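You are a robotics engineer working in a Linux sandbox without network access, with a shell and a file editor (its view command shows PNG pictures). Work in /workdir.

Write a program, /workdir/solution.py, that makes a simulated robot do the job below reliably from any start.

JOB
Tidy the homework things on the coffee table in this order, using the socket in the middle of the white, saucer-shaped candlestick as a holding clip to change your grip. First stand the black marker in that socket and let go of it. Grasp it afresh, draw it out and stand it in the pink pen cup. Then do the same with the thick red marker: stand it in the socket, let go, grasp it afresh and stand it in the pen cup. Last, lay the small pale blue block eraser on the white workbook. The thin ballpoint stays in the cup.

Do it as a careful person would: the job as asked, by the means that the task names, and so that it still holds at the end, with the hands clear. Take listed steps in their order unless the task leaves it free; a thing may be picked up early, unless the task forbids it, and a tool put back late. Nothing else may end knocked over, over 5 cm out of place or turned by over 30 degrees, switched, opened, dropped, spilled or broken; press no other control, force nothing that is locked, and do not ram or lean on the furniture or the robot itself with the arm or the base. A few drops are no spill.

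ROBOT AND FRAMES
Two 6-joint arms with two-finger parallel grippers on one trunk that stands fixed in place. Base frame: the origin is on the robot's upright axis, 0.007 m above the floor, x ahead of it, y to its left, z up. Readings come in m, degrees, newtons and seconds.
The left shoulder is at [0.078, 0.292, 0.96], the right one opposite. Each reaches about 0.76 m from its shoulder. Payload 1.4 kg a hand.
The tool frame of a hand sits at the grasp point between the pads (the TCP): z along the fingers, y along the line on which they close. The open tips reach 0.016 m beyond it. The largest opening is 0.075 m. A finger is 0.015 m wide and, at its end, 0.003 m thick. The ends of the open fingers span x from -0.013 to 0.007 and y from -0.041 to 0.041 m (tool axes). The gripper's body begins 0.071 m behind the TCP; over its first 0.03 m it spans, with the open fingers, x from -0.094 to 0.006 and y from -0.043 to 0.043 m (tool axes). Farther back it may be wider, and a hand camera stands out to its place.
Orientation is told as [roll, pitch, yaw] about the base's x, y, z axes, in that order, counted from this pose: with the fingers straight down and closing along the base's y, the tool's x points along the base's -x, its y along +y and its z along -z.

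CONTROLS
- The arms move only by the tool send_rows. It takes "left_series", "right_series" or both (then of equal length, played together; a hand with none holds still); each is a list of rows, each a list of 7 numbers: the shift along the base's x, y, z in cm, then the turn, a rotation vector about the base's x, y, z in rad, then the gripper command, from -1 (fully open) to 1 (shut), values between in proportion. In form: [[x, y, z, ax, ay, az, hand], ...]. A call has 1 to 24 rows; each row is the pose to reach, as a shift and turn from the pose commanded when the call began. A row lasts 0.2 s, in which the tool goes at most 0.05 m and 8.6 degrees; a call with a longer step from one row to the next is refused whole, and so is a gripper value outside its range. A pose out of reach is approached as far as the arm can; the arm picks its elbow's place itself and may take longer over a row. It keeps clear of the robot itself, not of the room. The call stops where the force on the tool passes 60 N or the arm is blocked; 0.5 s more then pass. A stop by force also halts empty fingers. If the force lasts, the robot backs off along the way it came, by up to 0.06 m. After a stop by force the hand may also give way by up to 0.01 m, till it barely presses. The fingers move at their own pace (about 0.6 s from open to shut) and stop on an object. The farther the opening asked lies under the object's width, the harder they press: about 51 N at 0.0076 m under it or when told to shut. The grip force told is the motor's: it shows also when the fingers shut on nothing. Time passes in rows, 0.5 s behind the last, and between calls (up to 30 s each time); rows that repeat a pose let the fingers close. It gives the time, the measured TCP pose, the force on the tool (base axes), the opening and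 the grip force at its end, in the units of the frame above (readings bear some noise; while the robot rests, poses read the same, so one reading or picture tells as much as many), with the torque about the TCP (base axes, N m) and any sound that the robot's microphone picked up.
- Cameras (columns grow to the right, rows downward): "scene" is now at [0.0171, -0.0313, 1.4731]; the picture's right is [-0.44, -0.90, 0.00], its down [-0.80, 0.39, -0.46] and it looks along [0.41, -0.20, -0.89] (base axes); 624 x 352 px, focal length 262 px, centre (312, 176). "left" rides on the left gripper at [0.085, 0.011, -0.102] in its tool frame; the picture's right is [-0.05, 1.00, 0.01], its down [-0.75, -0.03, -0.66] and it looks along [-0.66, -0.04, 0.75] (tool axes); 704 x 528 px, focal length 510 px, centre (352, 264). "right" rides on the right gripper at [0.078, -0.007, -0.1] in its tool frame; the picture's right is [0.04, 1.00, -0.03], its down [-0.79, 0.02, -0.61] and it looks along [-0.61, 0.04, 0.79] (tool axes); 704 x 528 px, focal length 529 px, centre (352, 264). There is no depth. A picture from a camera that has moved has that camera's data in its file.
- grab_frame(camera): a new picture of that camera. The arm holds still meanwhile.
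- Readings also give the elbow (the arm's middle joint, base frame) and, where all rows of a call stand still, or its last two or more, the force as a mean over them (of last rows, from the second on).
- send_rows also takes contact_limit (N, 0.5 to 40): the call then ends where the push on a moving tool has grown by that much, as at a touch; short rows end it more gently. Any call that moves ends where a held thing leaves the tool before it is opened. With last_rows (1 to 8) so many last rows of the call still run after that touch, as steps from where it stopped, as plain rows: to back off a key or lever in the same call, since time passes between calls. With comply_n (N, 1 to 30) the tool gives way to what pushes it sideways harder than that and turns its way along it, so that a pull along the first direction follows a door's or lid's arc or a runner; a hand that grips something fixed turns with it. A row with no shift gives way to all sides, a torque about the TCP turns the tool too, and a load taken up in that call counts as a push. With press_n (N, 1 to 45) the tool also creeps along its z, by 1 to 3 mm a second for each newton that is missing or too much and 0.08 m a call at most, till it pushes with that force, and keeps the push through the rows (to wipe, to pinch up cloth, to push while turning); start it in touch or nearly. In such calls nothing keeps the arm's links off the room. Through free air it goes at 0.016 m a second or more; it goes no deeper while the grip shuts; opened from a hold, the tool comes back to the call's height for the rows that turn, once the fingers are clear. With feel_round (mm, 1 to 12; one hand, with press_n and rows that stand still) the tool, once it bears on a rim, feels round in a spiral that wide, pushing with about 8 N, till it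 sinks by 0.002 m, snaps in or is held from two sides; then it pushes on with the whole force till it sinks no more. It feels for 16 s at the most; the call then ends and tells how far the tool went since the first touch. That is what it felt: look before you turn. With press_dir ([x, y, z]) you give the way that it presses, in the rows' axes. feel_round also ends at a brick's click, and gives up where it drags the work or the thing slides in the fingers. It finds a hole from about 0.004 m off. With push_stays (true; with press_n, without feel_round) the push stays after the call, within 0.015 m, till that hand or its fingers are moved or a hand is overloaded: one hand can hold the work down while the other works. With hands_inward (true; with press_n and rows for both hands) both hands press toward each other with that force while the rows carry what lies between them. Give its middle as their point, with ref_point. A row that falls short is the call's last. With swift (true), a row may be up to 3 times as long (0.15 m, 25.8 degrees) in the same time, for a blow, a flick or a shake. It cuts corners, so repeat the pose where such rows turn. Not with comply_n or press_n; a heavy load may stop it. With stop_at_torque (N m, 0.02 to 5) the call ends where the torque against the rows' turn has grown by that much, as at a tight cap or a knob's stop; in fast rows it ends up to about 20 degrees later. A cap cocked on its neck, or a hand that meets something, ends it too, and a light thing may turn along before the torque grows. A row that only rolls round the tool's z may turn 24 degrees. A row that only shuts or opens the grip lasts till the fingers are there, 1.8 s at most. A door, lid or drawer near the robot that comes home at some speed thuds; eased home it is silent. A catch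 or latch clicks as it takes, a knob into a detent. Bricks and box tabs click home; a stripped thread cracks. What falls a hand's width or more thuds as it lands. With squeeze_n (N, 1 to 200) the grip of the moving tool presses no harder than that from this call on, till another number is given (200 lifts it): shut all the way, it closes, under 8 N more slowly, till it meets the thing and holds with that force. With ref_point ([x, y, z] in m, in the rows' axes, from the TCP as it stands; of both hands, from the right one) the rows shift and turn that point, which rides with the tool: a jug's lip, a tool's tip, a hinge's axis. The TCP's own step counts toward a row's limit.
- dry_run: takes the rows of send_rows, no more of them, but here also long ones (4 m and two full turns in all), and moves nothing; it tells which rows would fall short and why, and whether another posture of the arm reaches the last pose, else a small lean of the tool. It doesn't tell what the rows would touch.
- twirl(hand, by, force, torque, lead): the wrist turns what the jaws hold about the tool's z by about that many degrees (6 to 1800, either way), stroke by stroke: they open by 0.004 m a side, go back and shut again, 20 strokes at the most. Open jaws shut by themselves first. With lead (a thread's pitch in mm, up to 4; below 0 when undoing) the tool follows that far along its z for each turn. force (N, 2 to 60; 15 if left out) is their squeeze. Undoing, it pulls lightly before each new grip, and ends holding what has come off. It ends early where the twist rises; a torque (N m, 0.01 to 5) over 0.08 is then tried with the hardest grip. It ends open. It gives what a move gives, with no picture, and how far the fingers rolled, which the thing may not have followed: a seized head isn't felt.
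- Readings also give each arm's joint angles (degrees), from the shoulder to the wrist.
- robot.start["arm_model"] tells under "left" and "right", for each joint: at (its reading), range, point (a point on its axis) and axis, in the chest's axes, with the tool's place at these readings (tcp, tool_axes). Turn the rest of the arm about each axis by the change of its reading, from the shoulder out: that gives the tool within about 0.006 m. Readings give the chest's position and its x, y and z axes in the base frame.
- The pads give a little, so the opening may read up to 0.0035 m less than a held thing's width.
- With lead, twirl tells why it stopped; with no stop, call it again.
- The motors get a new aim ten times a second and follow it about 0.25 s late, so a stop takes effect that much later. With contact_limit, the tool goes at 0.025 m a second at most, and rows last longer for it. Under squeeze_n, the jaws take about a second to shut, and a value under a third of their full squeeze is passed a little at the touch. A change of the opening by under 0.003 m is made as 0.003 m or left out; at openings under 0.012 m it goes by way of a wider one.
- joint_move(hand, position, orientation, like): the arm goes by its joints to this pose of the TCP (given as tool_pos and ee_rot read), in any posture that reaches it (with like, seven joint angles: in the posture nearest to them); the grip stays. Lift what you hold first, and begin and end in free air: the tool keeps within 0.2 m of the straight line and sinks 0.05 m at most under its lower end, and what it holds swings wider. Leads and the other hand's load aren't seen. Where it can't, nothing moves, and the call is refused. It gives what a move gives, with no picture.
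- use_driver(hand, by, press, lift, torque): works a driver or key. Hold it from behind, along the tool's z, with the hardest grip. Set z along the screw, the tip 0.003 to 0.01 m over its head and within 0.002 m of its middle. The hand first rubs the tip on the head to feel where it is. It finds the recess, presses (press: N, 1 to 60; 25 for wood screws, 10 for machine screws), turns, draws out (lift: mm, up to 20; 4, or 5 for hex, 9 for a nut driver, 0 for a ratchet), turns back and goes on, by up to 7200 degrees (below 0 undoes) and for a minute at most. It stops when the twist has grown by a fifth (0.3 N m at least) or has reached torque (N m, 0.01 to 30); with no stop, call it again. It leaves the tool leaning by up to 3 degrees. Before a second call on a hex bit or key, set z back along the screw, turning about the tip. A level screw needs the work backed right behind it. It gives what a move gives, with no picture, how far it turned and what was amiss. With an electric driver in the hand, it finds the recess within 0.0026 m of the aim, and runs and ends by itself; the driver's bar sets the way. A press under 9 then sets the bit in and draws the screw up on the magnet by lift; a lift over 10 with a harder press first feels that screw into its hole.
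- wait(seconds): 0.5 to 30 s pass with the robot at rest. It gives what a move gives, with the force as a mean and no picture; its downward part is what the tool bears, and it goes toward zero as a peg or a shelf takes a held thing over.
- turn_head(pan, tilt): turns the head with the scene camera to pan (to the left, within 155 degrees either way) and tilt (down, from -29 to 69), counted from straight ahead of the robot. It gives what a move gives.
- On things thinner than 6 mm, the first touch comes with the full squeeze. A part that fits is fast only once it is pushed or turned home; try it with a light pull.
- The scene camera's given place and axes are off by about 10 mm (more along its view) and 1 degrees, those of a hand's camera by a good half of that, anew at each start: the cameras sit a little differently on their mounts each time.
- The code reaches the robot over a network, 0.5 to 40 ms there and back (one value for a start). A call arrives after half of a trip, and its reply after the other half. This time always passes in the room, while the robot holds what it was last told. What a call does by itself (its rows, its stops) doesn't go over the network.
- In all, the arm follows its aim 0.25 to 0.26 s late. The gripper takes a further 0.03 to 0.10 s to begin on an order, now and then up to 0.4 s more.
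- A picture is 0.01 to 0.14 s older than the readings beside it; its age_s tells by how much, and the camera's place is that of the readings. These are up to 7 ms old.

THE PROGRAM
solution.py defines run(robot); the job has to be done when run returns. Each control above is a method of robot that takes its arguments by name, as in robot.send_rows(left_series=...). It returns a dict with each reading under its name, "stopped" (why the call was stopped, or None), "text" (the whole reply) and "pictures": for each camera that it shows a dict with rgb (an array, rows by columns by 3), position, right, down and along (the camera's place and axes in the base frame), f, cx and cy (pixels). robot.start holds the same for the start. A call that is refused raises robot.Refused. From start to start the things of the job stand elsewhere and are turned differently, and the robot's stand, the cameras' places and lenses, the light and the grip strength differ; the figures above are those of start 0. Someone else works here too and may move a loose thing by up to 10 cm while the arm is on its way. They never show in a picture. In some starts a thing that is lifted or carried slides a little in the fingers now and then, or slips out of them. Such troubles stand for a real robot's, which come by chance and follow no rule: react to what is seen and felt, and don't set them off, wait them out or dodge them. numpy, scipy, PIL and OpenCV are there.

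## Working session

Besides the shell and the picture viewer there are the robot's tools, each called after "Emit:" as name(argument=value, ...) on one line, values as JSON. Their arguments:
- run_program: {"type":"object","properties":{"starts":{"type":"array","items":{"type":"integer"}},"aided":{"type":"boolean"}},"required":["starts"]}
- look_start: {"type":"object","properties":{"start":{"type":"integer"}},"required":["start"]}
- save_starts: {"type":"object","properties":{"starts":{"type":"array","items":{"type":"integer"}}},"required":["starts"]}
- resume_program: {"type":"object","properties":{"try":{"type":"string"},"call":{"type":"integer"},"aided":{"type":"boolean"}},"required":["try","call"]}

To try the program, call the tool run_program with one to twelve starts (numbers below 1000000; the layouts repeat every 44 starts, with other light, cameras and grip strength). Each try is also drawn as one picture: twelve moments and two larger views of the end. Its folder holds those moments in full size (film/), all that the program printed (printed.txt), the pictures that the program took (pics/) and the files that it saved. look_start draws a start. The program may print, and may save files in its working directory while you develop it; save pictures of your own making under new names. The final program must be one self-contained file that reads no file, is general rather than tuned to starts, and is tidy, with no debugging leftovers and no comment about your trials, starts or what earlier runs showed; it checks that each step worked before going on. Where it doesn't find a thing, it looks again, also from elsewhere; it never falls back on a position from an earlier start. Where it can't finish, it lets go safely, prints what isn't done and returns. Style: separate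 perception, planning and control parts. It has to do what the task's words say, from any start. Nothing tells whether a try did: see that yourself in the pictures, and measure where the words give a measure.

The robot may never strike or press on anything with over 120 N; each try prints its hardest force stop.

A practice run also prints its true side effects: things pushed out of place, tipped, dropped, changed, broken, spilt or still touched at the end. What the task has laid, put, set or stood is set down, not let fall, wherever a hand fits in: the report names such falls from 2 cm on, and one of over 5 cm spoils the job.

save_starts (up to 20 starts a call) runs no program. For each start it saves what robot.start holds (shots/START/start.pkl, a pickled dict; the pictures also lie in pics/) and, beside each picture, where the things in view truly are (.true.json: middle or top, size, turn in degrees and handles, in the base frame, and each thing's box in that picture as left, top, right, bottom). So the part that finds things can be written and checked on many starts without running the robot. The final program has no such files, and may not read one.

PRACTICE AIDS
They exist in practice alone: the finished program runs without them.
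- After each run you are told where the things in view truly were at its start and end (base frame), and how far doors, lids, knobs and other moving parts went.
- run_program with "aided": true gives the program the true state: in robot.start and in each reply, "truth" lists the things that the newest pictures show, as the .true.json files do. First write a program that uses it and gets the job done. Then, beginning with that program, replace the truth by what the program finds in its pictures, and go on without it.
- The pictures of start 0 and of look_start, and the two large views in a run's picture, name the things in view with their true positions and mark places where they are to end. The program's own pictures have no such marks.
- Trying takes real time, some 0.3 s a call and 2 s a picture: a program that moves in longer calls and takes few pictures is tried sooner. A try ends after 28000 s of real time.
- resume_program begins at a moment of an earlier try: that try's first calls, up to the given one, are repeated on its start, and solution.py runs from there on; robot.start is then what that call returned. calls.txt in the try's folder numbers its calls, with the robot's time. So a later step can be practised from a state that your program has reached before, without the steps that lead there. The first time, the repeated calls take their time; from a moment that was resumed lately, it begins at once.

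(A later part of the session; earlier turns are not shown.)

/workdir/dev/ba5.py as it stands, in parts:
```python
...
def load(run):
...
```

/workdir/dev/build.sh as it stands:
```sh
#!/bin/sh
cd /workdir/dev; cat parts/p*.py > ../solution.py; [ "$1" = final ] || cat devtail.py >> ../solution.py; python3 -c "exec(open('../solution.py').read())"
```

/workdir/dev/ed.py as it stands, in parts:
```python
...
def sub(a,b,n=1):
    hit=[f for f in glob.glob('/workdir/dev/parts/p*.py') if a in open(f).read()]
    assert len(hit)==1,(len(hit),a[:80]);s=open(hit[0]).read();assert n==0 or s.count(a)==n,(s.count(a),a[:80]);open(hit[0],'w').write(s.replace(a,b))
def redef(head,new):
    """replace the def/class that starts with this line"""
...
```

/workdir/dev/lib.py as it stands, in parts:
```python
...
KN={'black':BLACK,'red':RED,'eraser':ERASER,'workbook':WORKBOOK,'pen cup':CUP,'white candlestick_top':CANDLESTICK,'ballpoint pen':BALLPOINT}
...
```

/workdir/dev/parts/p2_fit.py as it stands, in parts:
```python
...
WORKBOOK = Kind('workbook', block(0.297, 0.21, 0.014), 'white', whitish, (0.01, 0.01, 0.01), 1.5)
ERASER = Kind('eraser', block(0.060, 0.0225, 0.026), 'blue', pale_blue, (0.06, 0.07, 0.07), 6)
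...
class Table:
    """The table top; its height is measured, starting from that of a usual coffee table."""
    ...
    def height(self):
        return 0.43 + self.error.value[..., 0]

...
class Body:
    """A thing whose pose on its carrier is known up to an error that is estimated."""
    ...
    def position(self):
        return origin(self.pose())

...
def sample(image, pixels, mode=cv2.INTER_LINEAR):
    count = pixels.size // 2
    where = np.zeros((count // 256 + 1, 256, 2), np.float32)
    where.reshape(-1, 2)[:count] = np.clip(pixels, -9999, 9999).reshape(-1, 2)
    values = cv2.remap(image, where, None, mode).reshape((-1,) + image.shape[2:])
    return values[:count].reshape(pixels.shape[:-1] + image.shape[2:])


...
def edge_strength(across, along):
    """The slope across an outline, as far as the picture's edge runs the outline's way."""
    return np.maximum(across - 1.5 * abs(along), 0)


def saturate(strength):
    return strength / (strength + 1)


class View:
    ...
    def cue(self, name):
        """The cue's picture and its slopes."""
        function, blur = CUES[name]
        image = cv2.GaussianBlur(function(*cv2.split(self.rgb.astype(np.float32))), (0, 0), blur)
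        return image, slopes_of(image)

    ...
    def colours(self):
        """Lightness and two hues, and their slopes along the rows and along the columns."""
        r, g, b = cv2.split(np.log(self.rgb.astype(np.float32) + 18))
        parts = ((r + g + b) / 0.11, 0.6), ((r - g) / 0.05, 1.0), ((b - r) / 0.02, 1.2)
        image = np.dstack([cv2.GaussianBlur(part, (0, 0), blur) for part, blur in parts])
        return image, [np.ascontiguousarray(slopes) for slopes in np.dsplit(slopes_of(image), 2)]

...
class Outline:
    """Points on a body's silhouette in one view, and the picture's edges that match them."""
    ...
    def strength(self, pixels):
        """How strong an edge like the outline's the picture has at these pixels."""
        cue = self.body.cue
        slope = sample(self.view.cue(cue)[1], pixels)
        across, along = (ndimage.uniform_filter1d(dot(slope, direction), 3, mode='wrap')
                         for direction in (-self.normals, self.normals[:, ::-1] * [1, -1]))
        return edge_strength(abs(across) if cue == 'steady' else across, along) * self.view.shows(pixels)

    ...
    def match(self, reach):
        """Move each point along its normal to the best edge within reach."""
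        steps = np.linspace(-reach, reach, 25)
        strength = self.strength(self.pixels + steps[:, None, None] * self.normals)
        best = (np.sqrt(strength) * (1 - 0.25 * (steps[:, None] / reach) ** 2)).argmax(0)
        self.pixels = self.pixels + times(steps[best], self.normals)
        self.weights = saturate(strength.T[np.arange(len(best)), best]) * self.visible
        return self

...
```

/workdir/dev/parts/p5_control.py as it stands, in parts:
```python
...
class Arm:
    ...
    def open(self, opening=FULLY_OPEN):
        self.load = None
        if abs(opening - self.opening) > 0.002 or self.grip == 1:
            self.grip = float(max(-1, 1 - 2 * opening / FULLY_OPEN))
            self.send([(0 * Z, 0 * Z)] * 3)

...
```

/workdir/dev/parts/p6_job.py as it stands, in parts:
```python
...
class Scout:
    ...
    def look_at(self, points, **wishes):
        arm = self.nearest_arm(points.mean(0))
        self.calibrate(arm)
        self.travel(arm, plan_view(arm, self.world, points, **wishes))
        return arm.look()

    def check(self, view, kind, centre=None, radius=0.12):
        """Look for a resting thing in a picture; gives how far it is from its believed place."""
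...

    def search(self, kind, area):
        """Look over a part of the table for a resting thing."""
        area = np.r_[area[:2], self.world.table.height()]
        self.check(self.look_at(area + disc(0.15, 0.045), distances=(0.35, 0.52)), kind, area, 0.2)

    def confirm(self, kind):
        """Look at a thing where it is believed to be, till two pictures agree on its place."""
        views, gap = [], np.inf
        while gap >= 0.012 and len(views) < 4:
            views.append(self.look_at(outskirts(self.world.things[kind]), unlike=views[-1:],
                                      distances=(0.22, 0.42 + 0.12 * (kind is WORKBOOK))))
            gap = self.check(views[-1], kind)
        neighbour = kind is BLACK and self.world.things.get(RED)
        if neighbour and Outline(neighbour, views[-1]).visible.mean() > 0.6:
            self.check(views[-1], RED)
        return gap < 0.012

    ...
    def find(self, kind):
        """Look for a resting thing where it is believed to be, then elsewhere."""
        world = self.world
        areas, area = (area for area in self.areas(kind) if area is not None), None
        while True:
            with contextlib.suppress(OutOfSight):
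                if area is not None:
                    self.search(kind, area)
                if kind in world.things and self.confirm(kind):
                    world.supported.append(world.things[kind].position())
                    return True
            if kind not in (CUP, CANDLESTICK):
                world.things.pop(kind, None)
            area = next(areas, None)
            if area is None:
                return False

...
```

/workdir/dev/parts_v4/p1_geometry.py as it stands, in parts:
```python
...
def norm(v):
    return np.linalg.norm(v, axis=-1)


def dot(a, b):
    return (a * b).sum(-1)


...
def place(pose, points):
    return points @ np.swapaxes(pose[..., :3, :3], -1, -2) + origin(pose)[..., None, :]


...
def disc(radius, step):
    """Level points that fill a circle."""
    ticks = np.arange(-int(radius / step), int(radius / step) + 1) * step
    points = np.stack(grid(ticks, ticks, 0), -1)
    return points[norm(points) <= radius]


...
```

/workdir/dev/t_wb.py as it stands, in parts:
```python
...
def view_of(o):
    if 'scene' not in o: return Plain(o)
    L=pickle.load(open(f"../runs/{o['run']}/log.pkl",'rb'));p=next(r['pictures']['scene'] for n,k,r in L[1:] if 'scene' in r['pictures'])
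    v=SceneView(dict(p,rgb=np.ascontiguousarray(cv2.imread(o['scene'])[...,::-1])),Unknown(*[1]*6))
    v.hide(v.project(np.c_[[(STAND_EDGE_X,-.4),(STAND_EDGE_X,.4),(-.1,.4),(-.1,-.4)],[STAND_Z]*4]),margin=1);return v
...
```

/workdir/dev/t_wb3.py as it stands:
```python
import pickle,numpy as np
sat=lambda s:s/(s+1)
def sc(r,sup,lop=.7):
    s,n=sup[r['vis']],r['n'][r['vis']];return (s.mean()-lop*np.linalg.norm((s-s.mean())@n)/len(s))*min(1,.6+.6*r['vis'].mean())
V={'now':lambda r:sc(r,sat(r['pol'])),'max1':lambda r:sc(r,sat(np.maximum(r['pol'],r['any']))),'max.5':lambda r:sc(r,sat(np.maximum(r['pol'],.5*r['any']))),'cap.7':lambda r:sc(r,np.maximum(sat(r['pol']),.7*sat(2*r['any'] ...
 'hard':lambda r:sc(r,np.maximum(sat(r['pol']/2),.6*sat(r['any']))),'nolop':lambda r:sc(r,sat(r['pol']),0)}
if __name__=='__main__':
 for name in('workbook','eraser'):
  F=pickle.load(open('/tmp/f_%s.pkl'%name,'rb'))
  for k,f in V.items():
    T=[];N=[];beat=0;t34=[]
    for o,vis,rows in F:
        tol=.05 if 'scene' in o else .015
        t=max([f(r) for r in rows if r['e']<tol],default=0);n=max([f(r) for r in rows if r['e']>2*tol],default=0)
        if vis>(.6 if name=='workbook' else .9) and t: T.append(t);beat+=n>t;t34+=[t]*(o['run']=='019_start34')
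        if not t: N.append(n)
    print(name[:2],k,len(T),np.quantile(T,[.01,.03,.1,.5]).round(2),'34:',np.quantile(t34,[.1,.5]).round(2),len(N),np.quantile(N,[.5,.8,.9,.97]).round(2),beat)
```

```bash
cd /workdir/dev && export OMP_NUM_THREADS=1 && cat > t_wb8.py <<'E'
from t_wb import *
t=Table();t.error.value[0]=-.43
for name in('workbook','eraser'):
  F=pickle.load(open('/tmp/f_%s.pkl'%name,'rb'))
  for o,vis,rows in F:
    v=view_of(o);ERASER.size.value=o.get('esize',np.zeros(3))
    for r in rows:
        O=Outline(Body(KN[name],t,r['P'],[0]*6),v);im=v.colours()[0]
        r['step']={}
        for i,j in((6,8),(4,7),(3,6),(7,7),(5,5)):
            k=v.focal/510
            a=sample(im,O.pixels-i*k*O.normals);b=sample(im,O.pixels+j*k*O.normals)
            r['step'][i,j]=norm(ndimage.uniform_filter1d(a-b,5,axis=0,mode='wrap'))
  pickle.dump(F,open('/tmp/g_%s.pkl'%name,'wb'))
E
python3 t_wb8.py; cat > t_wb7.py <<'E'
import pickle,numpy as np
from t_wb3 import sat
np.set_printoptions(precision=2,suppress=True,linewidth=200)
def sc(r,sup,lop=.7):
    s,n=sup[r['vis']],r['n'][r['vis']];return (s.mean()-lop*np.linalg.norm((s-s.mean())@n)/len(s))
v0=lambda r:min(1,.6+.6*r['vis'].mean());v1=lambda r:min(1,.3+r['vis'].mean())
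mx=lambda r:np.maximum(r['pol'],r['any'])
V2={'now':lambda r:sc(r,sat(r['pol']))*v0(r),'max1':lambda r:sc(r,sat(mx(r)))*v0(r)}
for ij in((6,8),(3,6),(7,7),(5,5)):
    V2['step%d%d'%ij]=lambda r,ij=ij:sc(r,sat(np.minimum(mx(r),r['step'][ij]/2)),0)*v1(r)
V2['any77']=lambda r:sc(r,sat(np.minimum(r['any'],r['step'][7,7]/2)),0)*v1(r)
V2['any77/4']=lambda r:sc(r,sat(np.minimum(r['any'],r['step'][7,7]/4)),0)*v1(r)
V2['pol77']=lambda r:sc(r,sat(np.minimum(r['pol'],r['step'][7,7]/2)),0)*v1(r)
V2['pol77/4']=lambda r:sc(r,sat(np.minimum(r['pol'],r['step'][7,7]/4)),0)*v1(r)
V2['pol77/4 lop.3']=lambda r:sc(r,sat(np.minimum(r['pol'],r['step'][7,7]/4)),.3)*v1(r)
for name in('workbook','eraser'):
 F=pickle.load(open('/tmp/g_%s.pkl'%name,'rb'))
 for scene in(0,1):
  print(name,scene)
  for k,f in V2.items():
    T=[];N=[];beat=0;t34=[];tol=.05 if scene else .015
    for o,vi,rows in F:
        if ('scene' in o)!=scene: continue
        t=max([f(r) for r in rows if r['e']<tol],default=0);n=max([f(r) for r in rows if r['e']>(.12 if name=='workbook' else 2*tol)],default=0)
        if vi>(.6 if name=='workbook' else .9) and t: T.append(t);beat+=n>t;t34+=[t]*(o['run']=='019_start34')
        N.append(n)
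    print('  %-14s'%k,len(T),np.quantile(T,[.01,.03,.1,.5]),'34:',np.quantile(t34 or [0],[.1,.5]),len(N),np.quantile(N,[.8,.9,.97,.99,1]),beat)
E
python3 t_wb7.py
```

```text
workbook 0
  now            367 [0.43 0.5  0.65 0.84] 34: [0.4  0.43] 864 [0.26 0.35 0.53 0.59 0.75] 0
  max1           367 [0.51 0.57 0.75 0.88] 34: [0.49 0.56] 864 [0.36 0.46 0.63 0.71 0.85] 0
  step68         367 [0.61 0.67 0.78 0.88] 34: [0.61 0.65] 864 [0.41 0.48 0.56 0.62 0.65] 0
  step36         367 [0.61 0.67 0.78 0.88] 34: [0.61 0.66] 864 [0.41 0.48 0.56 0.61 0.65] 0
  step77         367 [0.61 0.67 0.78 0.88] 34: [0.61 0.66] 864 [0.41 0.48 0.56 0.62 0.65] 0
  step55         367 [0.61 0.67 0.78 0.88] 34: [0.61 0.66] 864 [0.41 0.48 0.57 0.62 0.65] 0
  any77          367 [0.6  0.67 0.77 0.88] 34: [0.6  0.65] 864 [0.4  0.47 0.56 0.61 0.64] 0
  any77/4        367 [0.59 0.64 0.73 0.85] 34: [0.59 0.63] 864 [0.39 0.45 0.54 0.59 0.63] 0
  pol77          367 [0.55 0.63 0.71 0.84] 34: [0.54 0.56] 864 [0.31 0.38 0.48 0.54 0.59] 0
  pol77/4        367 [0.53 0.61 0.69 0.83] 34: [0.53 0.54] 864 [0.3  0.37 0.46 0.52 0.58] 0
  pol77/4 lop.3  367 [0.47 0.56 0.66 0.82] 34: [0.45 0.48] 864 [0.26 0.32 0.43 0.48 0.53] 0
workbook 1
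  now            53 [0.48 0.51 0.68 0.84] 34: [0. 0.] 58 [0.5  0.52 0.54 0.57 0.57] 1
  max1           53 [0.55 0.58 0.77 0.87] 34: [0. 0.] 58 [0.58 0.59 0.62 0.63 0.64] 1
  step68         53 [0.68 0.69 0.79 0.89] 34: [0. 0.] 58 [0.59 0.61 0.64 0.68 0.71] 0
  step36         53 [0.67 0.68 0.79 0.89] 34: [0. 0.] 58 [0.59 0.61 0.64 0.68 0.71] 0
  step77         53 [0.68 0.69 0.79 0.89] 34: [0. 0.] 58 [0.6  0.61 0.64 0.68 0.71] 0
  step55         53 [0.68 0.69 0.8  0.9 ] 34: [0. 0.] 58 [0.61 0.61 0.65 0.68 0.71] 0
  any77          53 [0.67 0.67 0.79 0.89] 34: [0. 0.] 58 [0.59 0.61 0.64 0.67 0.7 ] 0
  any77/4        53 [0.64 0.64 0.74 0.85] 34: [0. 0.] 58 [0.56 0.58 0.6  0.64 0.68] 0
  pol77          53 [0.62 0.63 0.73 0.86] 34: [0. 0.] 58 [0.5  0.52 0.57 0.61 0.65] 0
  pol77/4        53 [0.6  0.6  0.68 0.83] 34: [0. 0.] 58 [0.48 0.5  0.55 0.59 0.63] 0
  pol77/4 lop.3  53 [0.54 0.55 0.64 0.82] 34: [0. 0.] 58 [0.45 0.48 0.52 0.56 0.6 ] 0
eraser 0
  now            394 [0.44 0.52 0.65 0.84] 34: [0.8  0.88] 633 [0.38 0.45 0.54 0.61 0.67] 0
  max1           394 [0.6  0.69 0.79 0.89] 34: [0.89 0.92] 633 [0.45 0.52 0.61 0.68 0.76] 2
  step68         394 [0.66 0.75 0.81 0.9 ] 34: [0.9  0.92] 633 [0.49 0.54 0.6  0.66 0.77] 0
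  step36         394 [0.66 0.75 0.81 0.9 ] 34: [0.9  0.92] 633 [0.49 0.55 0.61 0.66 0.77] 0
  step77         394 [0.66 0.75 0.81 0.9 ] 34: [0.9  0.92] 633 [0.49 0.54 0.6  0.66 0.77] 0
  step55         394 [0.66 0.75 0.81 0.9 ] 34: [0.9  0.92] 633 [0.49 0.55 0.61 0.66 0.77] 0
  any77          394 [0.66 0.73 0.81 0.9 ] 34: [0.9  0.92] 633 [0.48 0.53 0.59 0.64 0.77] 0
  any77/4        394 [0.63 0.7  0.79 0.88] 34: [0.88 0.9 ] 633 [0.46 0.51 0.57 0.63 0.75] 0
  pol77          394 [0.56 0.61 0.71 0.86] 34: [0.83 0.89] 633 [0.43 0.48 0.55 0.61 0.72] 0
  pol77/4        394 [0.55 0.6  0.69 0.85] 34: [0.83 0.88] 633 [0.42 0.46 0.54 0.59 0.71] 0
  pol77/4 lop.3  394 [0.51 0.57 0.67 0.84] 34: [0.81 0.88] 633 [0.37 0.43 0.51 0.56 0.68] 0
eraser 1
  now            53 [0.69 0.72 0.74 0.86] 34: [0.84 0.84] 58 [0.65 0.68 0.75 0.77 0.79] 1
  max1           53 [0.75 0.79 0.83 0.89] 34: [0.87 0.87] 58 [0.75 0.76 0.81 0.82 0.83] 1
  step68         53 [0.78 0.8  0.84 0.89] 34: [0.87 0.87] 58 [0.77 0.79 0.83 0.84 0.85] 1
  step36         53 [0.78 0.8  0.84 0.89] 34: [0.87 0.87] 58 [0.78 0.79 0.81 0.84 0.85] 1
  step77         53 [0.78 0.8  0.84 0.89] 34: [0.87 0.87] 58 [0.78 0.79 0.82 0.84 0.85] 1
  step55         53 [0.78 0.8  0.84 0.89] 34: [0.87 0.87] 58 [0.78 0.8  0.83 0.84 0.85] 1
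  any77          53 [0.73 0.74 0.82 0.89] 34: [0.86 0.86] 58 [0.74 0.76 0.8  0.82 0.85] 1
  any77/4        53 [0.71 0.73 0.81 0.87] 34: [0.86 0.86] 58 [0.73 0.74 0.78 0.8  0.82] 1
  pol77          53 [0.74 0.75 0.78 0.87] 34: [0.84 0.84] 58 [0.7  0.71 0.77 0.8  0.81] 1
  pol77/4        53 [0.72 0.74 0.76 0.84] 34: [0.83 0.83] 58 [0.68 0.7  0.74 0.78 0.8 ] 1
  pol77/4 lop.3  53 [0.7  0.72 0.75 0.84] 34: [0.83 0.83] 58 [0.65 0.68 0.73 0.77 0.79] 1
```

```bash
cd /workdir/dev && cat parts/p2b_pens.py; cat ed.py; grep -n "score(" parts/*.py
```

```text
# ======================================================================================
# Perception, 3: pens. They are glossy and mirror their surroundings, so they are known by
# their edges alone, whichever side is lighter: both flanks, both ends and the cap's groove.
# ======================================================================================

def facing_pose(body, view):
    """A pen's pose in the camera's axes, spun so that its x points toward the camera."""
    pose = inverse(view.camera()) @ body.pose(view)
    middle, along = origin(pose), axis(pose, 2)
    front = unit(times(dot(middle, along), along) - middle)
    return frame(np.stack([front, np.cross(along, front), along], -1), middle)


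def broadside(facing):
    """How much a view of a pen counts: nothing from its end, fully from a little aside."""
    return np.clip(-6 * dot(unit(origin(facing)), axis(facing, 0)) - 0.3, 0, 1)


def pen_contrast(body, views):
    """How a pen stands out from both its sides: a rough measure that bears a few millimetres' error."""
    z, y = grid(np.linspace(-0.4, 0.45, 10) * body.kind.length, np.array([-1.5, -0.5, 0.5, 1.5]) * body.kind.radius)
    total = 0
    for view in views:
        facing = facing_pose(body, view)
        pixels = view.pixels(place(facing, times(y, Y) + times(z, Z))).reshape(-1, 10, 4, 2)
        left, inner, right = norm(np.diff(sample(view.colours()[0], pixels), axis=2)).T
        contrast = np.maximum(np.minimum(left, right) - 0.3 * inner, 0) * view.shows(pixels.mean(2)).T
        total = total + (0.5 + 0.5 * broadside(facing)) * np.sqrt(saturate(contrast / 4).mean(0))
    return total


def pen_edges(body, view):
    """How clearly the picture shows each piece of the flanks, and each of the three marks."""
    facing = facing_pose(body, view)
    middle, along = origin(facing), axis(facing, 2)
    way = unit(view.pixels(middle + 0.001 * along) - view.pixels(middle))[..., None, None, :]
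    marks = body.kind.marks
    hidden_face = marks[:, :1, 2] * (dot(middle, along)[..., None, None] + marks[:, :1, 2]) > 0
    marks = np.where((hidden_face | [[False], [True], [False]])[..., None], marks, marks * [-1, 1, 1])

    def clearness(groups, normal, play):
        points = place(facing[..., None, :, :], groups)
        pixels = view.pixels(points)
        shown = view.shows(pixels)
        share = (shown / np.maximum(shown.sum(-1, keepdims=True), 5)).astype(np.float32)[..., None, :]
        play = np.clip(0.00045 * view.focal / points[..., 2:].mean(-2, keepdims=True), play, 2.2)
        best = 0
        for step, weight in ((-play, 0.75), (0, 1), (play, 0.75)):
            slopes = [share @ sample(s, pixels + step * normal) for s in view.colours()[1]]
            slope = np.stack(slopes, -1)[..., 0, :, :]
            across, aslant = norm(dot(slope, normal)), norm(dot(slope, normal[..., ::-1] * [1, -1]))
            best = np.maximum(best, weight * (across - aslant))
        return np.where(shown.mean(-1) > 0.35, saturate(best / 1.5), np.nan)

    return clearness(body.kind.flanks, way[..., ::-1] * [1, -1], 0.9), clearness(marks, way, 1.5)


def pen_likeness(body, views):
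    """From 0 to 1, how much the pictures look like the pen at its present pose."""
    total = weights = 0
    for view in views:
        weight = broadside(facing_pose(body, view))
        flanks, marks = (np.log((0.12 + np.nan_to_num(clear, nan=0.25)) / 0.37).mean(-1)
                         for clear in pen_edges(body, view))
        total = total + weight * (flanks + body.mark_share * (marks - flanks))
        weights = weights + weight
    return 0.37 * np.exp(total / np.maximum(weights, 0.6 * len(views))) - 0.12


def pen_colour(body, views, from_part=-0.45):
    """The share of a pen that has its colour, from a part of its length above the middle on."""
    z, y = grid(np.linspace(from_part, 0.46, 8) * body.kind.length, np.linspace(-0.5, 0.5, 5) * body.kind.radius)
    shares = []
    for view in views:
        pixels = view.pixels(place(facing_pose(body, view), times(y, Y) + times(z, Z)))
        pixels = pixels.reshape(pixels.shape[:-2] + (8, 5, 2))
        coloured = body.kind.colour(*np.moveaxis(sample(view.rgb, pixels).astype(np.float32), -1, 0))
        shares.append(np.where(view.shows(pixels[..., 2, :]), coloured, 0.5).mean(-1))
    return np.mean(shares, 0)


def climb(body, views, *searches):
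    """Move a pen to where it looks most alike; a search maps its errors' indices to (span, step)."""
    def likeness_at(errors):
        body.error.value = errors
        return pen_likeness(body, views)

    for search in searches:
        offsets = [[0.0]] * 6
        for index, (span, step) in search.items():
            offsets[index] = np.arange(-span, span + step / 2, step)
        trials = body.error.value + np.stack(grid(*offsets), -1)
        likeness = in_batches(likeness_at, trials)
        best = (likeness - 0.02 * np.log1p(norm(trials / body.error.sigma) ** 2)).argmax()
        body.error.value, body.score = trials[best], likeness[best]
    return body


def most_alike(bodies, least):
    return max([body for body in bodies if body.score > least], key=lambda body: body.score, default=None)


# A pen's errors: shifts along its x (down, as it lies), y (aside) and z, and turns about x and y.
SINK, ASIDE, SLIDE, VEER, PITCH = range(5)
ACROSS = {ASIDE: (0.009, 0.0006), VEER: (3 * DEG, 0.5 * DEG)}
ACROSS_FINELY = {ASIDE: (0.0015, 0.00025), VEER: (1.25 * DEG, 0.25 * DEG)}
LENGTHWISE = {SLIDE: (0.09, 0.001)}
SHIFT_FINELY = {SINK: (0.002, 0.001), ASIDE: (0.001, 0.0005), SLIDE: (0.004, 0.0005)}
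PITCH_FINELY = {SINK: (0.003, 0.0005), PITCH: (2 * DEG, 0.25 * DEG)}
SETTLED = {PITCH: (1.2 * DEG, 0.2 * DEG), SLIDE: (0.003, 0.001)}
IN_THE_FINGERS = {PITCH: (16 * DEG, 0.4 * DEG), SLIDE: (0.05, 0.0008)}


def measure_held(load, views):
    """How a pen sits in the fingers: as it was grasped, unless it is plainly seen to have slid."""
    views = [view.duplicate() for view in views]
    for view in views:
        view.hide_hand(margin=0)
        for edge in view.known_edges:
            cv2.polylines(view.free, [edge.round().astype(np.int32)], True, 0, 7)
    steady = climb(Held(load.kind, load.local()), views, ACROSS_FINELY, SETTLED, ACROSS_FINELY)
    slid = climb(Held(load.kind, load.local()), views,
                 ACROSS_FINELY, IN_THE_FINGERS, ACROSS_FINELY, PITCH_FINELY, SHIFT_FINELY)
    return slid if slid.score > steady.score + 0.08 and lower_end_clearness(slid, views) > 0.4 else steady


def lower_end_clearness(body, views):
    return max(np.nan_to_num(pen_edges(body, view)[1][0]) for view in views)
import glob
def sub(a,b,n=1):
    hit=[f for f in glob.glob('/workdir/dev/parts/p*.py') if a in open(f).read()]
    assert len(hit)==1,(len(hit),a[:80]);s=open(hit[0]).read();assert n==0 or s.count(a)==n,(s.count(a),a[:80]);open(hit[0],'w').write(s.replace(a,b))
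def redef(head,new):
    """replace the def/class that starts with this line"""
    hit=[f for f in glob.glob('/workdir/dev/parts/p*.py') if '\n'+head in open(f).read()];assert len(hit)==1,(hit,head)
    L=open(hit[0]).read().split('\n');I=[i for i,l in enumerate(L) if l.startswith(head)];assert len(I)==1,head;i=I[0];ind=len(head)-len(head.lstrip());j=i+1
    while j<len(L) and (not L[j].strip() or len(L[j])-len(L[j].lstrip())>ind): j+=1
    k=j
    while not L[k-1].strip(): k-=1
    open(hit[0],'w').write('\n'.join(L[:i]+(new.strip('\n').split('\n')+L[k:] if new.strip() else L[j:])))
parts/p2_fit.py:380:    def score(self, reach=1.0):
parts/p2_fit.py:456:        body.score = np.mean([o.score() * o.has_its_colour() for o in outlines])
parts/p3_world.py:121:        return found if max(rim.score(), hole.score()) > 0.5 else None
```

```bash
cd /workdir/dev && cat parts/p1_geometry.py; cat t_plan.py
```

```text
"""Tidy the homework things on the coffee table.

Each marker is stood in the candlestick's socket, let go, grasped afresh and stood in the pen
cup; then the eraser is laid on the workbook.

Parts: geometry, kinematics, perception, planning, control, and the job itself.
Lengths are in metres, angles in radians, poses are 4x4 matrices; most functions also take stacks.
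"""
import contextlib
import copy
import functools
import itertools

import cv2
import numpy as np
from scipy import ndimage
from scipy.interpolate import RegularGridInterpolator
from scipy.spatial import KDTree
from scipy.spatial.transform import Rotation

# ======================================================================================
# Geometry
# ======================================================================================

X, Y, Z = np.eye(3)
DEG = np.pi / 180
LEVEL = np.array([1.0, 1.0, 0.0])


def norm(v):
    return np.linalg.norm(v, axis=-1)


def dot(a, b):
    return (a * b).sum(-1)


def unit(v):
    return v / np.maximum(norm(v), 1e-12)[..., None]


def times(amount, direction):
    return np.asarray(amount, float)[..., None] * direction


def heading(angle):
    return times(np.cos(angle), X) + times(np.sin(angle), Y)


def frame(rotation, origin):
    rotation, origin = np.asarray(rotation), np.asarray(origin)
    pose = np.zeros(np.broadcast_shapes(rotation.shape[:-2], origin.shape[:-1]) + (4, 4))
    pose[..., :3, :3], pose[..., :3, 3], pose[..., 3, 3] = rotation, origin, 1
    return pose


def shift(offset):
    return frame(np.eye(3), offset)


def turn(vector):
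    vector = np.array(vector, float)
    rotation = Rotation.from_rotvec(vector.reshape(-1, 3)).as_matrix()
    return frame(rotation.reshape(vector.shape + (3,)), np.zeros(3))


def turn_of(pose):
    return Rotation.from_matrix(pose[..., :3, :3]).as_rotvec()


def swing(a, b):
    """The shortest turn that takes direction a to direction b."""
    normal = np.cross(a, b)
    return turn(times(np.arctan2(norm(normal), dot(a, b)), unit(normal)))


def nudge(twist):
    return shift(twist[..., :3]) @ turn(twist[..., 3:])


def origin(pose):
    return pose[..., :3, 3]


def axis(pose, index):
    return pose[..., :3, index]


def inverse(pose):
    rotation = np.swapaxes(pose[..., :3, :3], -1, -2)
    return frame(rotation, -dot(rotation, origin(pose)[..., None, :]))


def place(pose, points):
    return points @ np.swapaxes(pose[..., :3, :3], -1, -2) + origin(pose)[..., None, :]


def segment_distance(points, a, b):
    offset, length = points - a, norm(b - a)
    along = offset @ unit(b - a)
    nearest = np.clip(along, 0, length)
    return np.sqrt(abs(np.einsum('...i,...i', offset, offset) + nearest * (nearest - 2 * along)))


def disc(radius, step):
    """Level points that fill a circle."""
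    ticks = np.arange(-int(radius / step), int(radius / step) + 1) * step
    points = np.stack(grid(ticks, ticks, 0), -1)
    return points[norm(points) <= radius]


def grid(*values):
    """Every combination of the given values, as one flat array for each."""
    return [v.ravel() for v in np.meshgrid(*values, indexing='ij')]


def in_batches(function, *stacks, size=1500):
    """The function's results for long stacks, worked out piece by piece to save memory."""
    return np.concatenate([function(*(stack[first:first + size] for stack in stacks))
                           for first in range(0, len(stacks[0]), size)])


# ======================================================================================
# Kinematics. Joints: azimuth, shoulder, elbow, wrist pitch, wrist yaw, roll.
# ======================================================================================

SIDES = {'left': 1, 'right': -1}
ARM_ROOT = np.array([0.06, 0.30, 0.96])
SHOULDER, UPPER_ARM, FOREARM, WRIST = 0.02, 0.264, 0.2522, 0.074
TCP = np.array([0.044, 0.0, 0.1663])
STAND_EDGE_X, STAND_Z = 0.16, 0.88
FULLY_OPEN = 0.075

# How far an arm can swing inward before it meets the stand, by shoulder and elbow angle (degrees).
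INWARD_LIMIT = RegularGridInterpolator(
    ((30, 50, 70, 80, 92, 95, 98, 101, 104, 110, 116), (15, 39, 51, 75, 99, 111, 123)),
    np.array([(85, 85, 85, 80, 74, 69, 66), (76, 77, 77, 73, 71, 64, 55), (76, 75, 75, 69, 62, 55, 45),
              (76, 73, 71, 67, 61, 54, 38), (74, 71, 70, 66, 61, 55, 35), (73, 70, 69, 64, 58, 55, 35),
              (73, 69, 68, 60, 55, 54, 35), (71, 68, 61, 57, 54, 53, 36), (58, 60, 58, 55, 53, 52, 37),
              (53, 54, 54, 54, 52, 50, 45), (50, 51, 51, 51, 49, 48, 46)], float),
    bounds_error=False, fill_value=None)

MASSES, HAND_MIDDLE = (0, 1.2, 0.7, 0.4, 0, 1.0), np.array([-0.035, 0, -0.1])
USUAL_MOMENTS = np.array([1, 1.2, 0.5, 0.17, 0.066, 0.009])
BEND = np.array([0, 4, 4, 9, 5, 2]) / 1000
PLAY = np.array([0, 0, 0.5, 2, 2, 0]) / 1000
BACKLASH = np.array([2.2, 0.6, 0, 0, 0, 0]) / 1000
ROOT_LEAN = -0.016


class Linkage:
    """The geometry of one arm, whose root and joints may be off from what the robot takes them to be."""

    def __init__(self, side, root_error=np.eye(4), joint_error=0.0):
        self.side, self.joint_error = side, joint_error
        self.root = shift(ARM_ROOT * [1, SIDES[side], 1]) @ root_error

    def frames(self, q):
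        """The poses of shoulder, elbow, wrist, flange and tool."""
        q = np.moveaxis(np.asarray(q), -1, 0)
        shoulder = self.root @ turn(times(q[0], Z)) @ shift(SHOULDER * X)
        elbow = shoulder @ turn(times(q[1], Y)) @ shift(UPPER_ARM * Z)
        wrist = elbow @ turn(times(q[2], Y)) @ shift(FOREARM * Z)
        flange = wrist @ turn(times(q[3], Y)) @ shift(WRIST * Z)
        tool = flange @ turn(times(q[4], -X)) @ turn(times(q[5], Z)) @ shift(TCP)
        return shoulder, elbow, wrist, flange, tool

    def tool(self, q):
        return self.frames(q)[-1]

    def joints(self, tool):
        """Joint angles for a tool pose; beyond the reach the elbow comes out straight."""
        tool = inverse(self.root) @ tool
        x, z, flange = axis(tool, 0), axis(tool, 2), origin(tool @ shift(-TCP))
        azimuth = np.arctan2(flange[..., 1], flange[..., 0])
        ahead, aside = heading(azimuth), heading(azimuth + np.pi / 2)
        pitch = np.arctan2(dot(z, ahead), z[..., 2]) % (2 * np.pi)
        out = dot(flange, ahead) - SHOULDER - WRIST * np.sin(pitch)
        up = flange[..., 2] - WRIST * np.cos(pitch)
        bend = (out ** 2 + up ** 2 - UPPER_ARM ** 2 - FOREARM ** 2) / (2 * UPPER_ARM * FOREARM)
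        elbow = np.arccos(np.clip(bend, -1, 1))
        shoulder = np.arctan2(out, up) - np.arctan2(FOREARM * np.sin(elbow),
                                                    UPPER_ARM + FOREARM * np.cos(elbow))
        across = unit(aside - times(dot(aside, z), z))
        roll = np.arctan2(dot(x, across), dot(x, np.cross(across, z)))
        yaw = np.arcsin(np.clip(dot(z, aside), -1, 1))
        return np.stack([azimuth, shoulder, elbow, pitch - shoulder - elbow, yaw, roll], -1)

    def margin(self, q):
        """Roughly how far the tool can still go before a joint ends or the arm meets the stand."""
        azimuth, shoulder, elbow, pitch, yaw, roll = np.moveaxis(q - self.joint_error, -1, 0) / DEG
        straightest = np.minimum(q[..., 2], elbow * DEG)
        stretch = (UPPER_ARM + FOREARM) * (1 - np.cos(straightest / 2)) - 0.002 - 0.03 * (straightest <= 0)
        inward_limit = INWARD_LIMIT((shoulder + 1, elbow + 0.5))
        ends = [0.22 * (inward_limit + SIDES[self.side] * azimuth), 0.25 * (100 - abs(azimuth)),
                0.25 * (118 - shoulder), 0.25 * (shoulder + 5), 0.25 * (125 - elbow),
                0.15 * (88 - abs(pitch - 13.8)), 0.15 * (80 - abs(yaw)), 0.12 * (119 - abs(roll))]
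        return np.minimum(stretch, np.min(ends, 0) * DEG)

    def droop(self, q):
        """How far the joints bend and drop through their play under the arm's own weight."""
        shoulder, elbow, wrist, flange, tool = self.frames(q)
        points = [origin(f) for f in (shoulder, elbow, wrist, flange, flange, tool @ shift(HAND_MIDDLE))]
        hinges = [axis(elbow, 1)] * 3 + [-axis(flange, 0), axis(tool, 2)]
        moments = [0 * shoulder[..., 0, 0]]
        for i, hinge in enumerate(hinges):
            lever = sum(mass * (point - points[i]) for mass, point in zip(MASSES[i:], points[i:]))
            moments.append(dot(np.cross(lever, -Z), hinge))
        loads = np.stack(moments, -1) / USUAL_MOMENTS
        return BEND * loads + PLAY * np.tanh(loads / 0.08)
from lib import *
class R: pass
def setup(s):
    T=tr.truth(s);r=R();r.start=tr.start(s);A={k:Arm(r,k) for k in SIDES};A['left'].other=A['right'];A['right'].other=A['left']
    for k,a in A.items(): a.told_joints=parked(k)
    W=World();W.table.error.value[0]=T['coffee table']['foot_top_z'][1]-.43
    for n,k in KN.items():
        if k is BALLPOINT or n not in T: continue
        W.things[k]=W.resting(k,tpos(T,n),np.radians(T[n]['yaw']-(90 if n in('red','black','eraser') else 0)),.001);W.supported.append(tpos(T,n))
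    if 'ballpoint pen' in T: d=unit((tpos(T,'ballpoint pen')-tpos(T,'pen cup'))*LEVEL);W.things[BALLPOINT]=W.standing(BALLPOINT,CUP,-.012*d,unit(Z+.4*d))
    return T,A,W
if __name__=='__main__':
  for s in (range(int(sys.argv[1]),44,2) if len(sys.argv)==2 else map(int,sys.argv[1:])):
    T,A,W=setup(s);o=f'{s:2d}';t=time.time()
    for k in (BLACK,RED,ERASER):
        if k not in W.things: continue
        g=grips_for_workbook(A,W) if k is ERASER else grips_for_socket(A,W,k)
        m,a,G=plan_pick(A,W,k,g);o+=f' | {a.side[0]}{m*1000:5.1f} {"D" if G[0,0]<0 and k is not ERASER else " "}{np.degrees(np.arcsin(-G[2,2])):2.0f}'
        if m<.004:
            m,a,G,S,G2=plan_relay(A,W,k,g);o+=f' relay {a.side[0]}{m*1000:4.1f} sk{np.degrees(np.arcsin(G[0,1])):.0f} b{np.degrees(np.arcsin(G[2,1])):.0f} x{G[0,3]*1e3:.0f}'
        else:o+=' '*12
        if k is not ERASER:
            W.things[k]=W.standing(k,CANDLESTICK,.005*Z,unit(Z+.22*heading(s)));m,a,G=plan_regrasp(A,W,k);o+=f' re {a.side[0]}{m*1000:4.1f} {np.degrees(np.arcsin(G[2,0])):3.0f}';d=heading(s*2.+k.length*100);W.things[k]=W.standing(k,CUP,-.012*d,unit(Z+.38*d))
    print(o,'%.0fs'%(time.time()-t))
```

```bash
cd /workdir/dev && export OMP_NUM_THREADS=1 && cp -r parts parts_v5 && cat > e21.py <<'E'
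from ed import *
redef('    def score(self, reach=1.0):','''
    def beside(self, *steps):
        """The outline's pixels, moved outward by each of these steps."""
        return self.pixels + np.multiply.outer(steps, self.normals)

    def edge_score(self):
        """From 0 to 1, how much of the visible outline, on all its sides, lies on edges of its cue."""
        support = saturate(self.strength(self.beside(-1, 0, 1)).max(0))[self.visible]
        lopsided = norm((support - support.mean()) @ self.normals[self.visible]) / len(support)
        return (support.mean() - 0.7 * lopsided) * min(1, 0.6 + 0.6 * self.visible.mean())

    def border_score(self):
        """Likewise, but for any two colours that meet there; a line on a plain ground doesn't count."""
        def size(changes):
            return norm(ndimage.uniform_filter1d(changes, 5, axis=-2, mode='wrap'))

        colours, slopes = self.view.colours()
        slope = np.stack([sample(part, self.beside(-1, 0, 1)) for part in slopes], -1)
        across, along = (size(dot(slope, direction[:, None]))
                         for direction in (self.normals, self.normals[:, ::-1] * [1, -1]))
        inner, outer = sample(colours, self.beside(-0.013 * self.view.focal, 0.013 * self.view.focal))
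        support = saturate(np.minimum(edge_strength(across, along).max(0), size(outer - inner) / 2))
        return support[self.visible].mean() * min(1, 0.3 + self.visible.mean()) - 0.12

    def score(self):
        if self.visible.mean() < 0.15:
            return 0.0
        return self.border_score() if self.body.kind in (WORKBOOK, ERASER) else self.edge_score()
''')
sub('strength = self.strength(self.pixels + steps[:, None, None] * self.normals)\n        best','strength = self.strength(self.beside(*steps))\n        best')
redef('    def search(self, kind, area):','''
    def search(self, kind, area):
        """Look over a part of the table for a resting thing; gives the view."""
        area = np.r_[area[:2], self.world.table.height()]
        view = self.look_at(area + disc(0.15, 0.045), distances=(0.35, 0.52))
        self.check(view, kind, area, 0.2)
        return view
''')
sub('''    def confirm(self, kind):
        """Look at a thing where it is believed to be, till two pictures agree on its place."""
        views, gap = [], np.inf
        while gap >= 0.012 and len(views) < 4:''','''    def confirm(self, kind, views):
        """Look at a thing where it is believed to be, till pictures from two sides agree on its place."""
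        gap = np.inf
        while gap >= 0.012 and len(views) < 4:''')
sub('''                if area is not None:
                    self.search(kind, area)
                if kind in world.things and self.confirm(kind):
                    world.supported.append(world.things[kind].position())
                    return True
''','''                views = [] if area is None else [self.search(kind, area)]
                if kind in world.things and self.confirm(kind, views):
                    world.supported.append(world.things[kind].position())
                    return True
''')
E
python3 e21.py && ./build.sh && (python3 t_plan.py 0 > tp0n.txt & python3 t_plan.py 1 > tp1n.txt; wait) ; sort -n tp0n.txt tp1n.txt
```

```text
 0 | l 10.8  68             re l 9.0  10 | l  7.8  61             re l 8.1  10 | r  6.4  54             1s
 1 | r -9.4  50 relay r 5.9 sk0 b-0 x-1 re l 9.8  10 | l-56.1  72 relay r10.5 sk0 b-0 x1 re l 9.8  10 | r  9.3  66             7s
 2 | l-22.5  61 relay r 8.3 sk0 b-0 x-1 re l 2.9 -40 | l 10.6  62             re l 3.0 -40 | r  8.5  54             3s
 3 | r 11.0  62             re r 9.4   0 | r  9.8  56             re r 9.3   0 | r  9.3  66             1s
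 4 | l  8.3  61             re l 9.3   0 | l  5.7  61             re l 6.1  20 | r  9.3  66             1s
 5 | l 11.0  62             re l 9.7   0 | l 10.6  62             re l 9.7   0 | r-84.0  78 relay l11.0 sk-0 b0 x2 3s
 6 | l 10.8  68             re l 9.2  10 | l 11.0  62             re l 9.2  10 | r  7.1  66             1s
 7 | l-93.8  72 relay r 7.3 sk0 b-0 x28 re l 9.8  10 | l-112.1  66 relay r 9.0 sk16 b-0 x2 re l 9.8  10 7s
 8 | l  7.4  66             re l 2.8 -55 | l-46.6  61 relay r10.3 sk0 b-0 x-1 re l 3.0 -40 | r  8.5  54             3s
 9 | l 11.0  62             re l 9.9  10 | l 11.0  62             re l 9.9  10 | r  9.3  66             1s
10 | l  6.2  55             re r 2.8 -55 | l  6.2  56             re r 2.8 -55 | r  9.3  66             1s
11 | l  8.1  62             re l 9.8  10 | l  4.3  62             re l 9.8  10 | l  6.2  54             1s
12 | l  9.1  74             re l 9.3   0 | l  4.7  66             re l 9.3   0 | r-25.3  68 relay l 8.7 sk0 b0 x-5 2s
13 | r-121.7  77 relay l 8.1 sk0 b-0 x-64 re r 9.8  10 | r-150.6  72 relay r 1.1 sk24 b7 x-37 re r 9.8  10 | l-80.2  90 relay r 4.0 sk0 b18 x-5 9s
14 | l 10.6  56             re l 8.1  20 | l 10.6  56             re l 8.8  10 | r-82.7  66 relay l 8.8 sk-0 b0 x2 2s
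15 | l 11.0  62             re l 9.8  10 | l 11.0  62             re l 9.8  10 | l  5.0  54             1s
16 | l  8.7  61             re l 3.3 -25 | l-26.1  61 relay r10.0 sk0 b-0 x-1 re l 2.6 -55 | r-13.8  42 relay l 7.0 sk0 b0 x-2 4s
17 | l-62.7  72 relay r 7.1 sk0 b-0 x-31 re l 9.7   0 | l-113.1  66 relay r 8.8 sk16 b-0 x3 re l 9.6  10 | r 11.0  90             8s
18 | l 11.0  62             re l 7.2  56 | l  9.8  62             re l 4.4  32 | r  3.1  54 relay l 4.1 sk-0 b0 x2 2s
19 | l  9.5  74             re l 9.8   0 | l  7.8  61             re l 9.8   0 | l  3.1  54 relay l11.0 sk0 b0 x-2 4s
20 | l 11.0  62             re l 9.2  10 | l 11.0  62             re l 9.1  10 | r-14.1  41 relay l 9.4 sk-0 b0 x-1 3s
21 | l  6.0  66             re l 9.8  10 | l -0.5  66 relay l11.0 sk0 b-0 x-2 re l 9.8  10 | l -0.6  54 relay l11.0 sk0 b0 x-2 7s
22 | l 11.0  62             re l 9.9  10 | l 11.0  62             re l 9.9  10 | r-83.6  90 relay l 9.5 sk0 b0 x-2 3s
23 | r 10.6  56             re r 9.8   0 | r 10.2  56             re r 9.8   0 | r 11.0  90             1s
24 | l  8.2  61             re l 7.5  66 | l 11.0  62             re l 7.5  20 | r  0.6  54 relay l 8.7 sk0 b0 x-5 2s
25 | l 10.8  68             re l 9.2  10 | l 11.0  62             re l 9.2  10 | r-11.7  42 relay l11.0 sk0 b0 x-2 3s
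26 | l  8.7  61             re l 7.6  20 | l -1.0  66 relay r10.5 sk0 b-0 x-2 re l 3.0 -40 | r  8.5  54             4s
27 | r-44.7  66 relay r10.3 sk0 b-0 x-3 re l 9.6  10 | l-21.0  72 relay r10.4 sk0 b-0 x1 re l 9.8  10 | r 10.2  78             8s
28 | l 10.6  56             re l 9.8   0 | l  9.4  56             re l 9.1  10 | r  7.6  75             1s
29 | l-40.5  72 relay r10.5 sk0 b-0 x-3 re l 9.8  10 | l  4.2  74             re l 9.8  10 | r 11.0  90             5s
30 | l  8.3  62             re l 9.7   0 | l  7.9  55             re l 9.7   0 | l  0.1  54 relay l 9.5 sk-0 b0 x2 3s
31 | l-16.8  66 relay r10.4 sk0 b-0 x-1 re l 7.0  56 | l  7.8  61             re l 3.1 -40 | r  9.3  66             3s
32 | r-133.1  72 relay l 8.4 sk0 b-7 x-2 re r 9.9  10 | r-146.5  66 relay l 9.1 sk0 b-0 x-6 re r 9.9  10 | l-80.2  90 relay r 4.7 sk0 b0 x-10 8s
33 | r 11.0  62             re r 9.0  10 | r 11.0  62             re r 8.9  10 | r 11.0  90             1s
34 | l  6.7  72             re l 9.8  10 | l -5.0  72 relay l11.0 sk0 b-0 x-2 re l 9.8  10 | l-13.6  41 relay l10.3 sk0 b0 x-2 8s
35 | l 11.0  62             re l 9.3  10 | l 10.6  56             re l 8.2  10 | r-80.6  90 relay l 9.5 sk-0 b0 x2 2s
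36 | l 10.6  62             re l 9.8  10 | l 10.6  56             re l 9.8  10 | l  1.5  54 relay l 8.6 sk0 b0 x-8 2s
37 | l 11.0  62             re l 3.1 -40 | l 10.6  56             re l 3.0 -40 | r  5.5  54             1s
38 | l  7.2  68             re l 9.8   0 | l  4.0  62             re l 9.8   0 | l  6.4  54             1s
39 | l  8.4  55             re l 3.0 -40 | l -7.8  61 relay r 9.5 sk0 b-0 x2 re l 2.9 -40 | r  8.5  54             2s
40 | l  9.5  74             re l 9.8  10 | l  6.4  74             re l 9.8  10 | r  7.1  66             1s
41 | l  7.9  55             re l 3.1 -40 | l  9.8  56             re l 3.1 -40 | r  3.7  54 relay l 5.5 sk0 b0 x-10 1s
42 | r -8.5  61 relay r 9.3 sk0 b-0 x-1 re l 9.2   0 | r-31.7  55 relay r10.0 sk0 b-0 x-1 re r 9.2  10 | r  2.6  66 relay r 5.7 sk86 b-4 x1 10s
43 | l  6.6  72             re l 9.7   0 | l 10.8  68             re l 9.7   0 | r-28.8  72 relay l10.3 sk0 b0 x-2 3s
```

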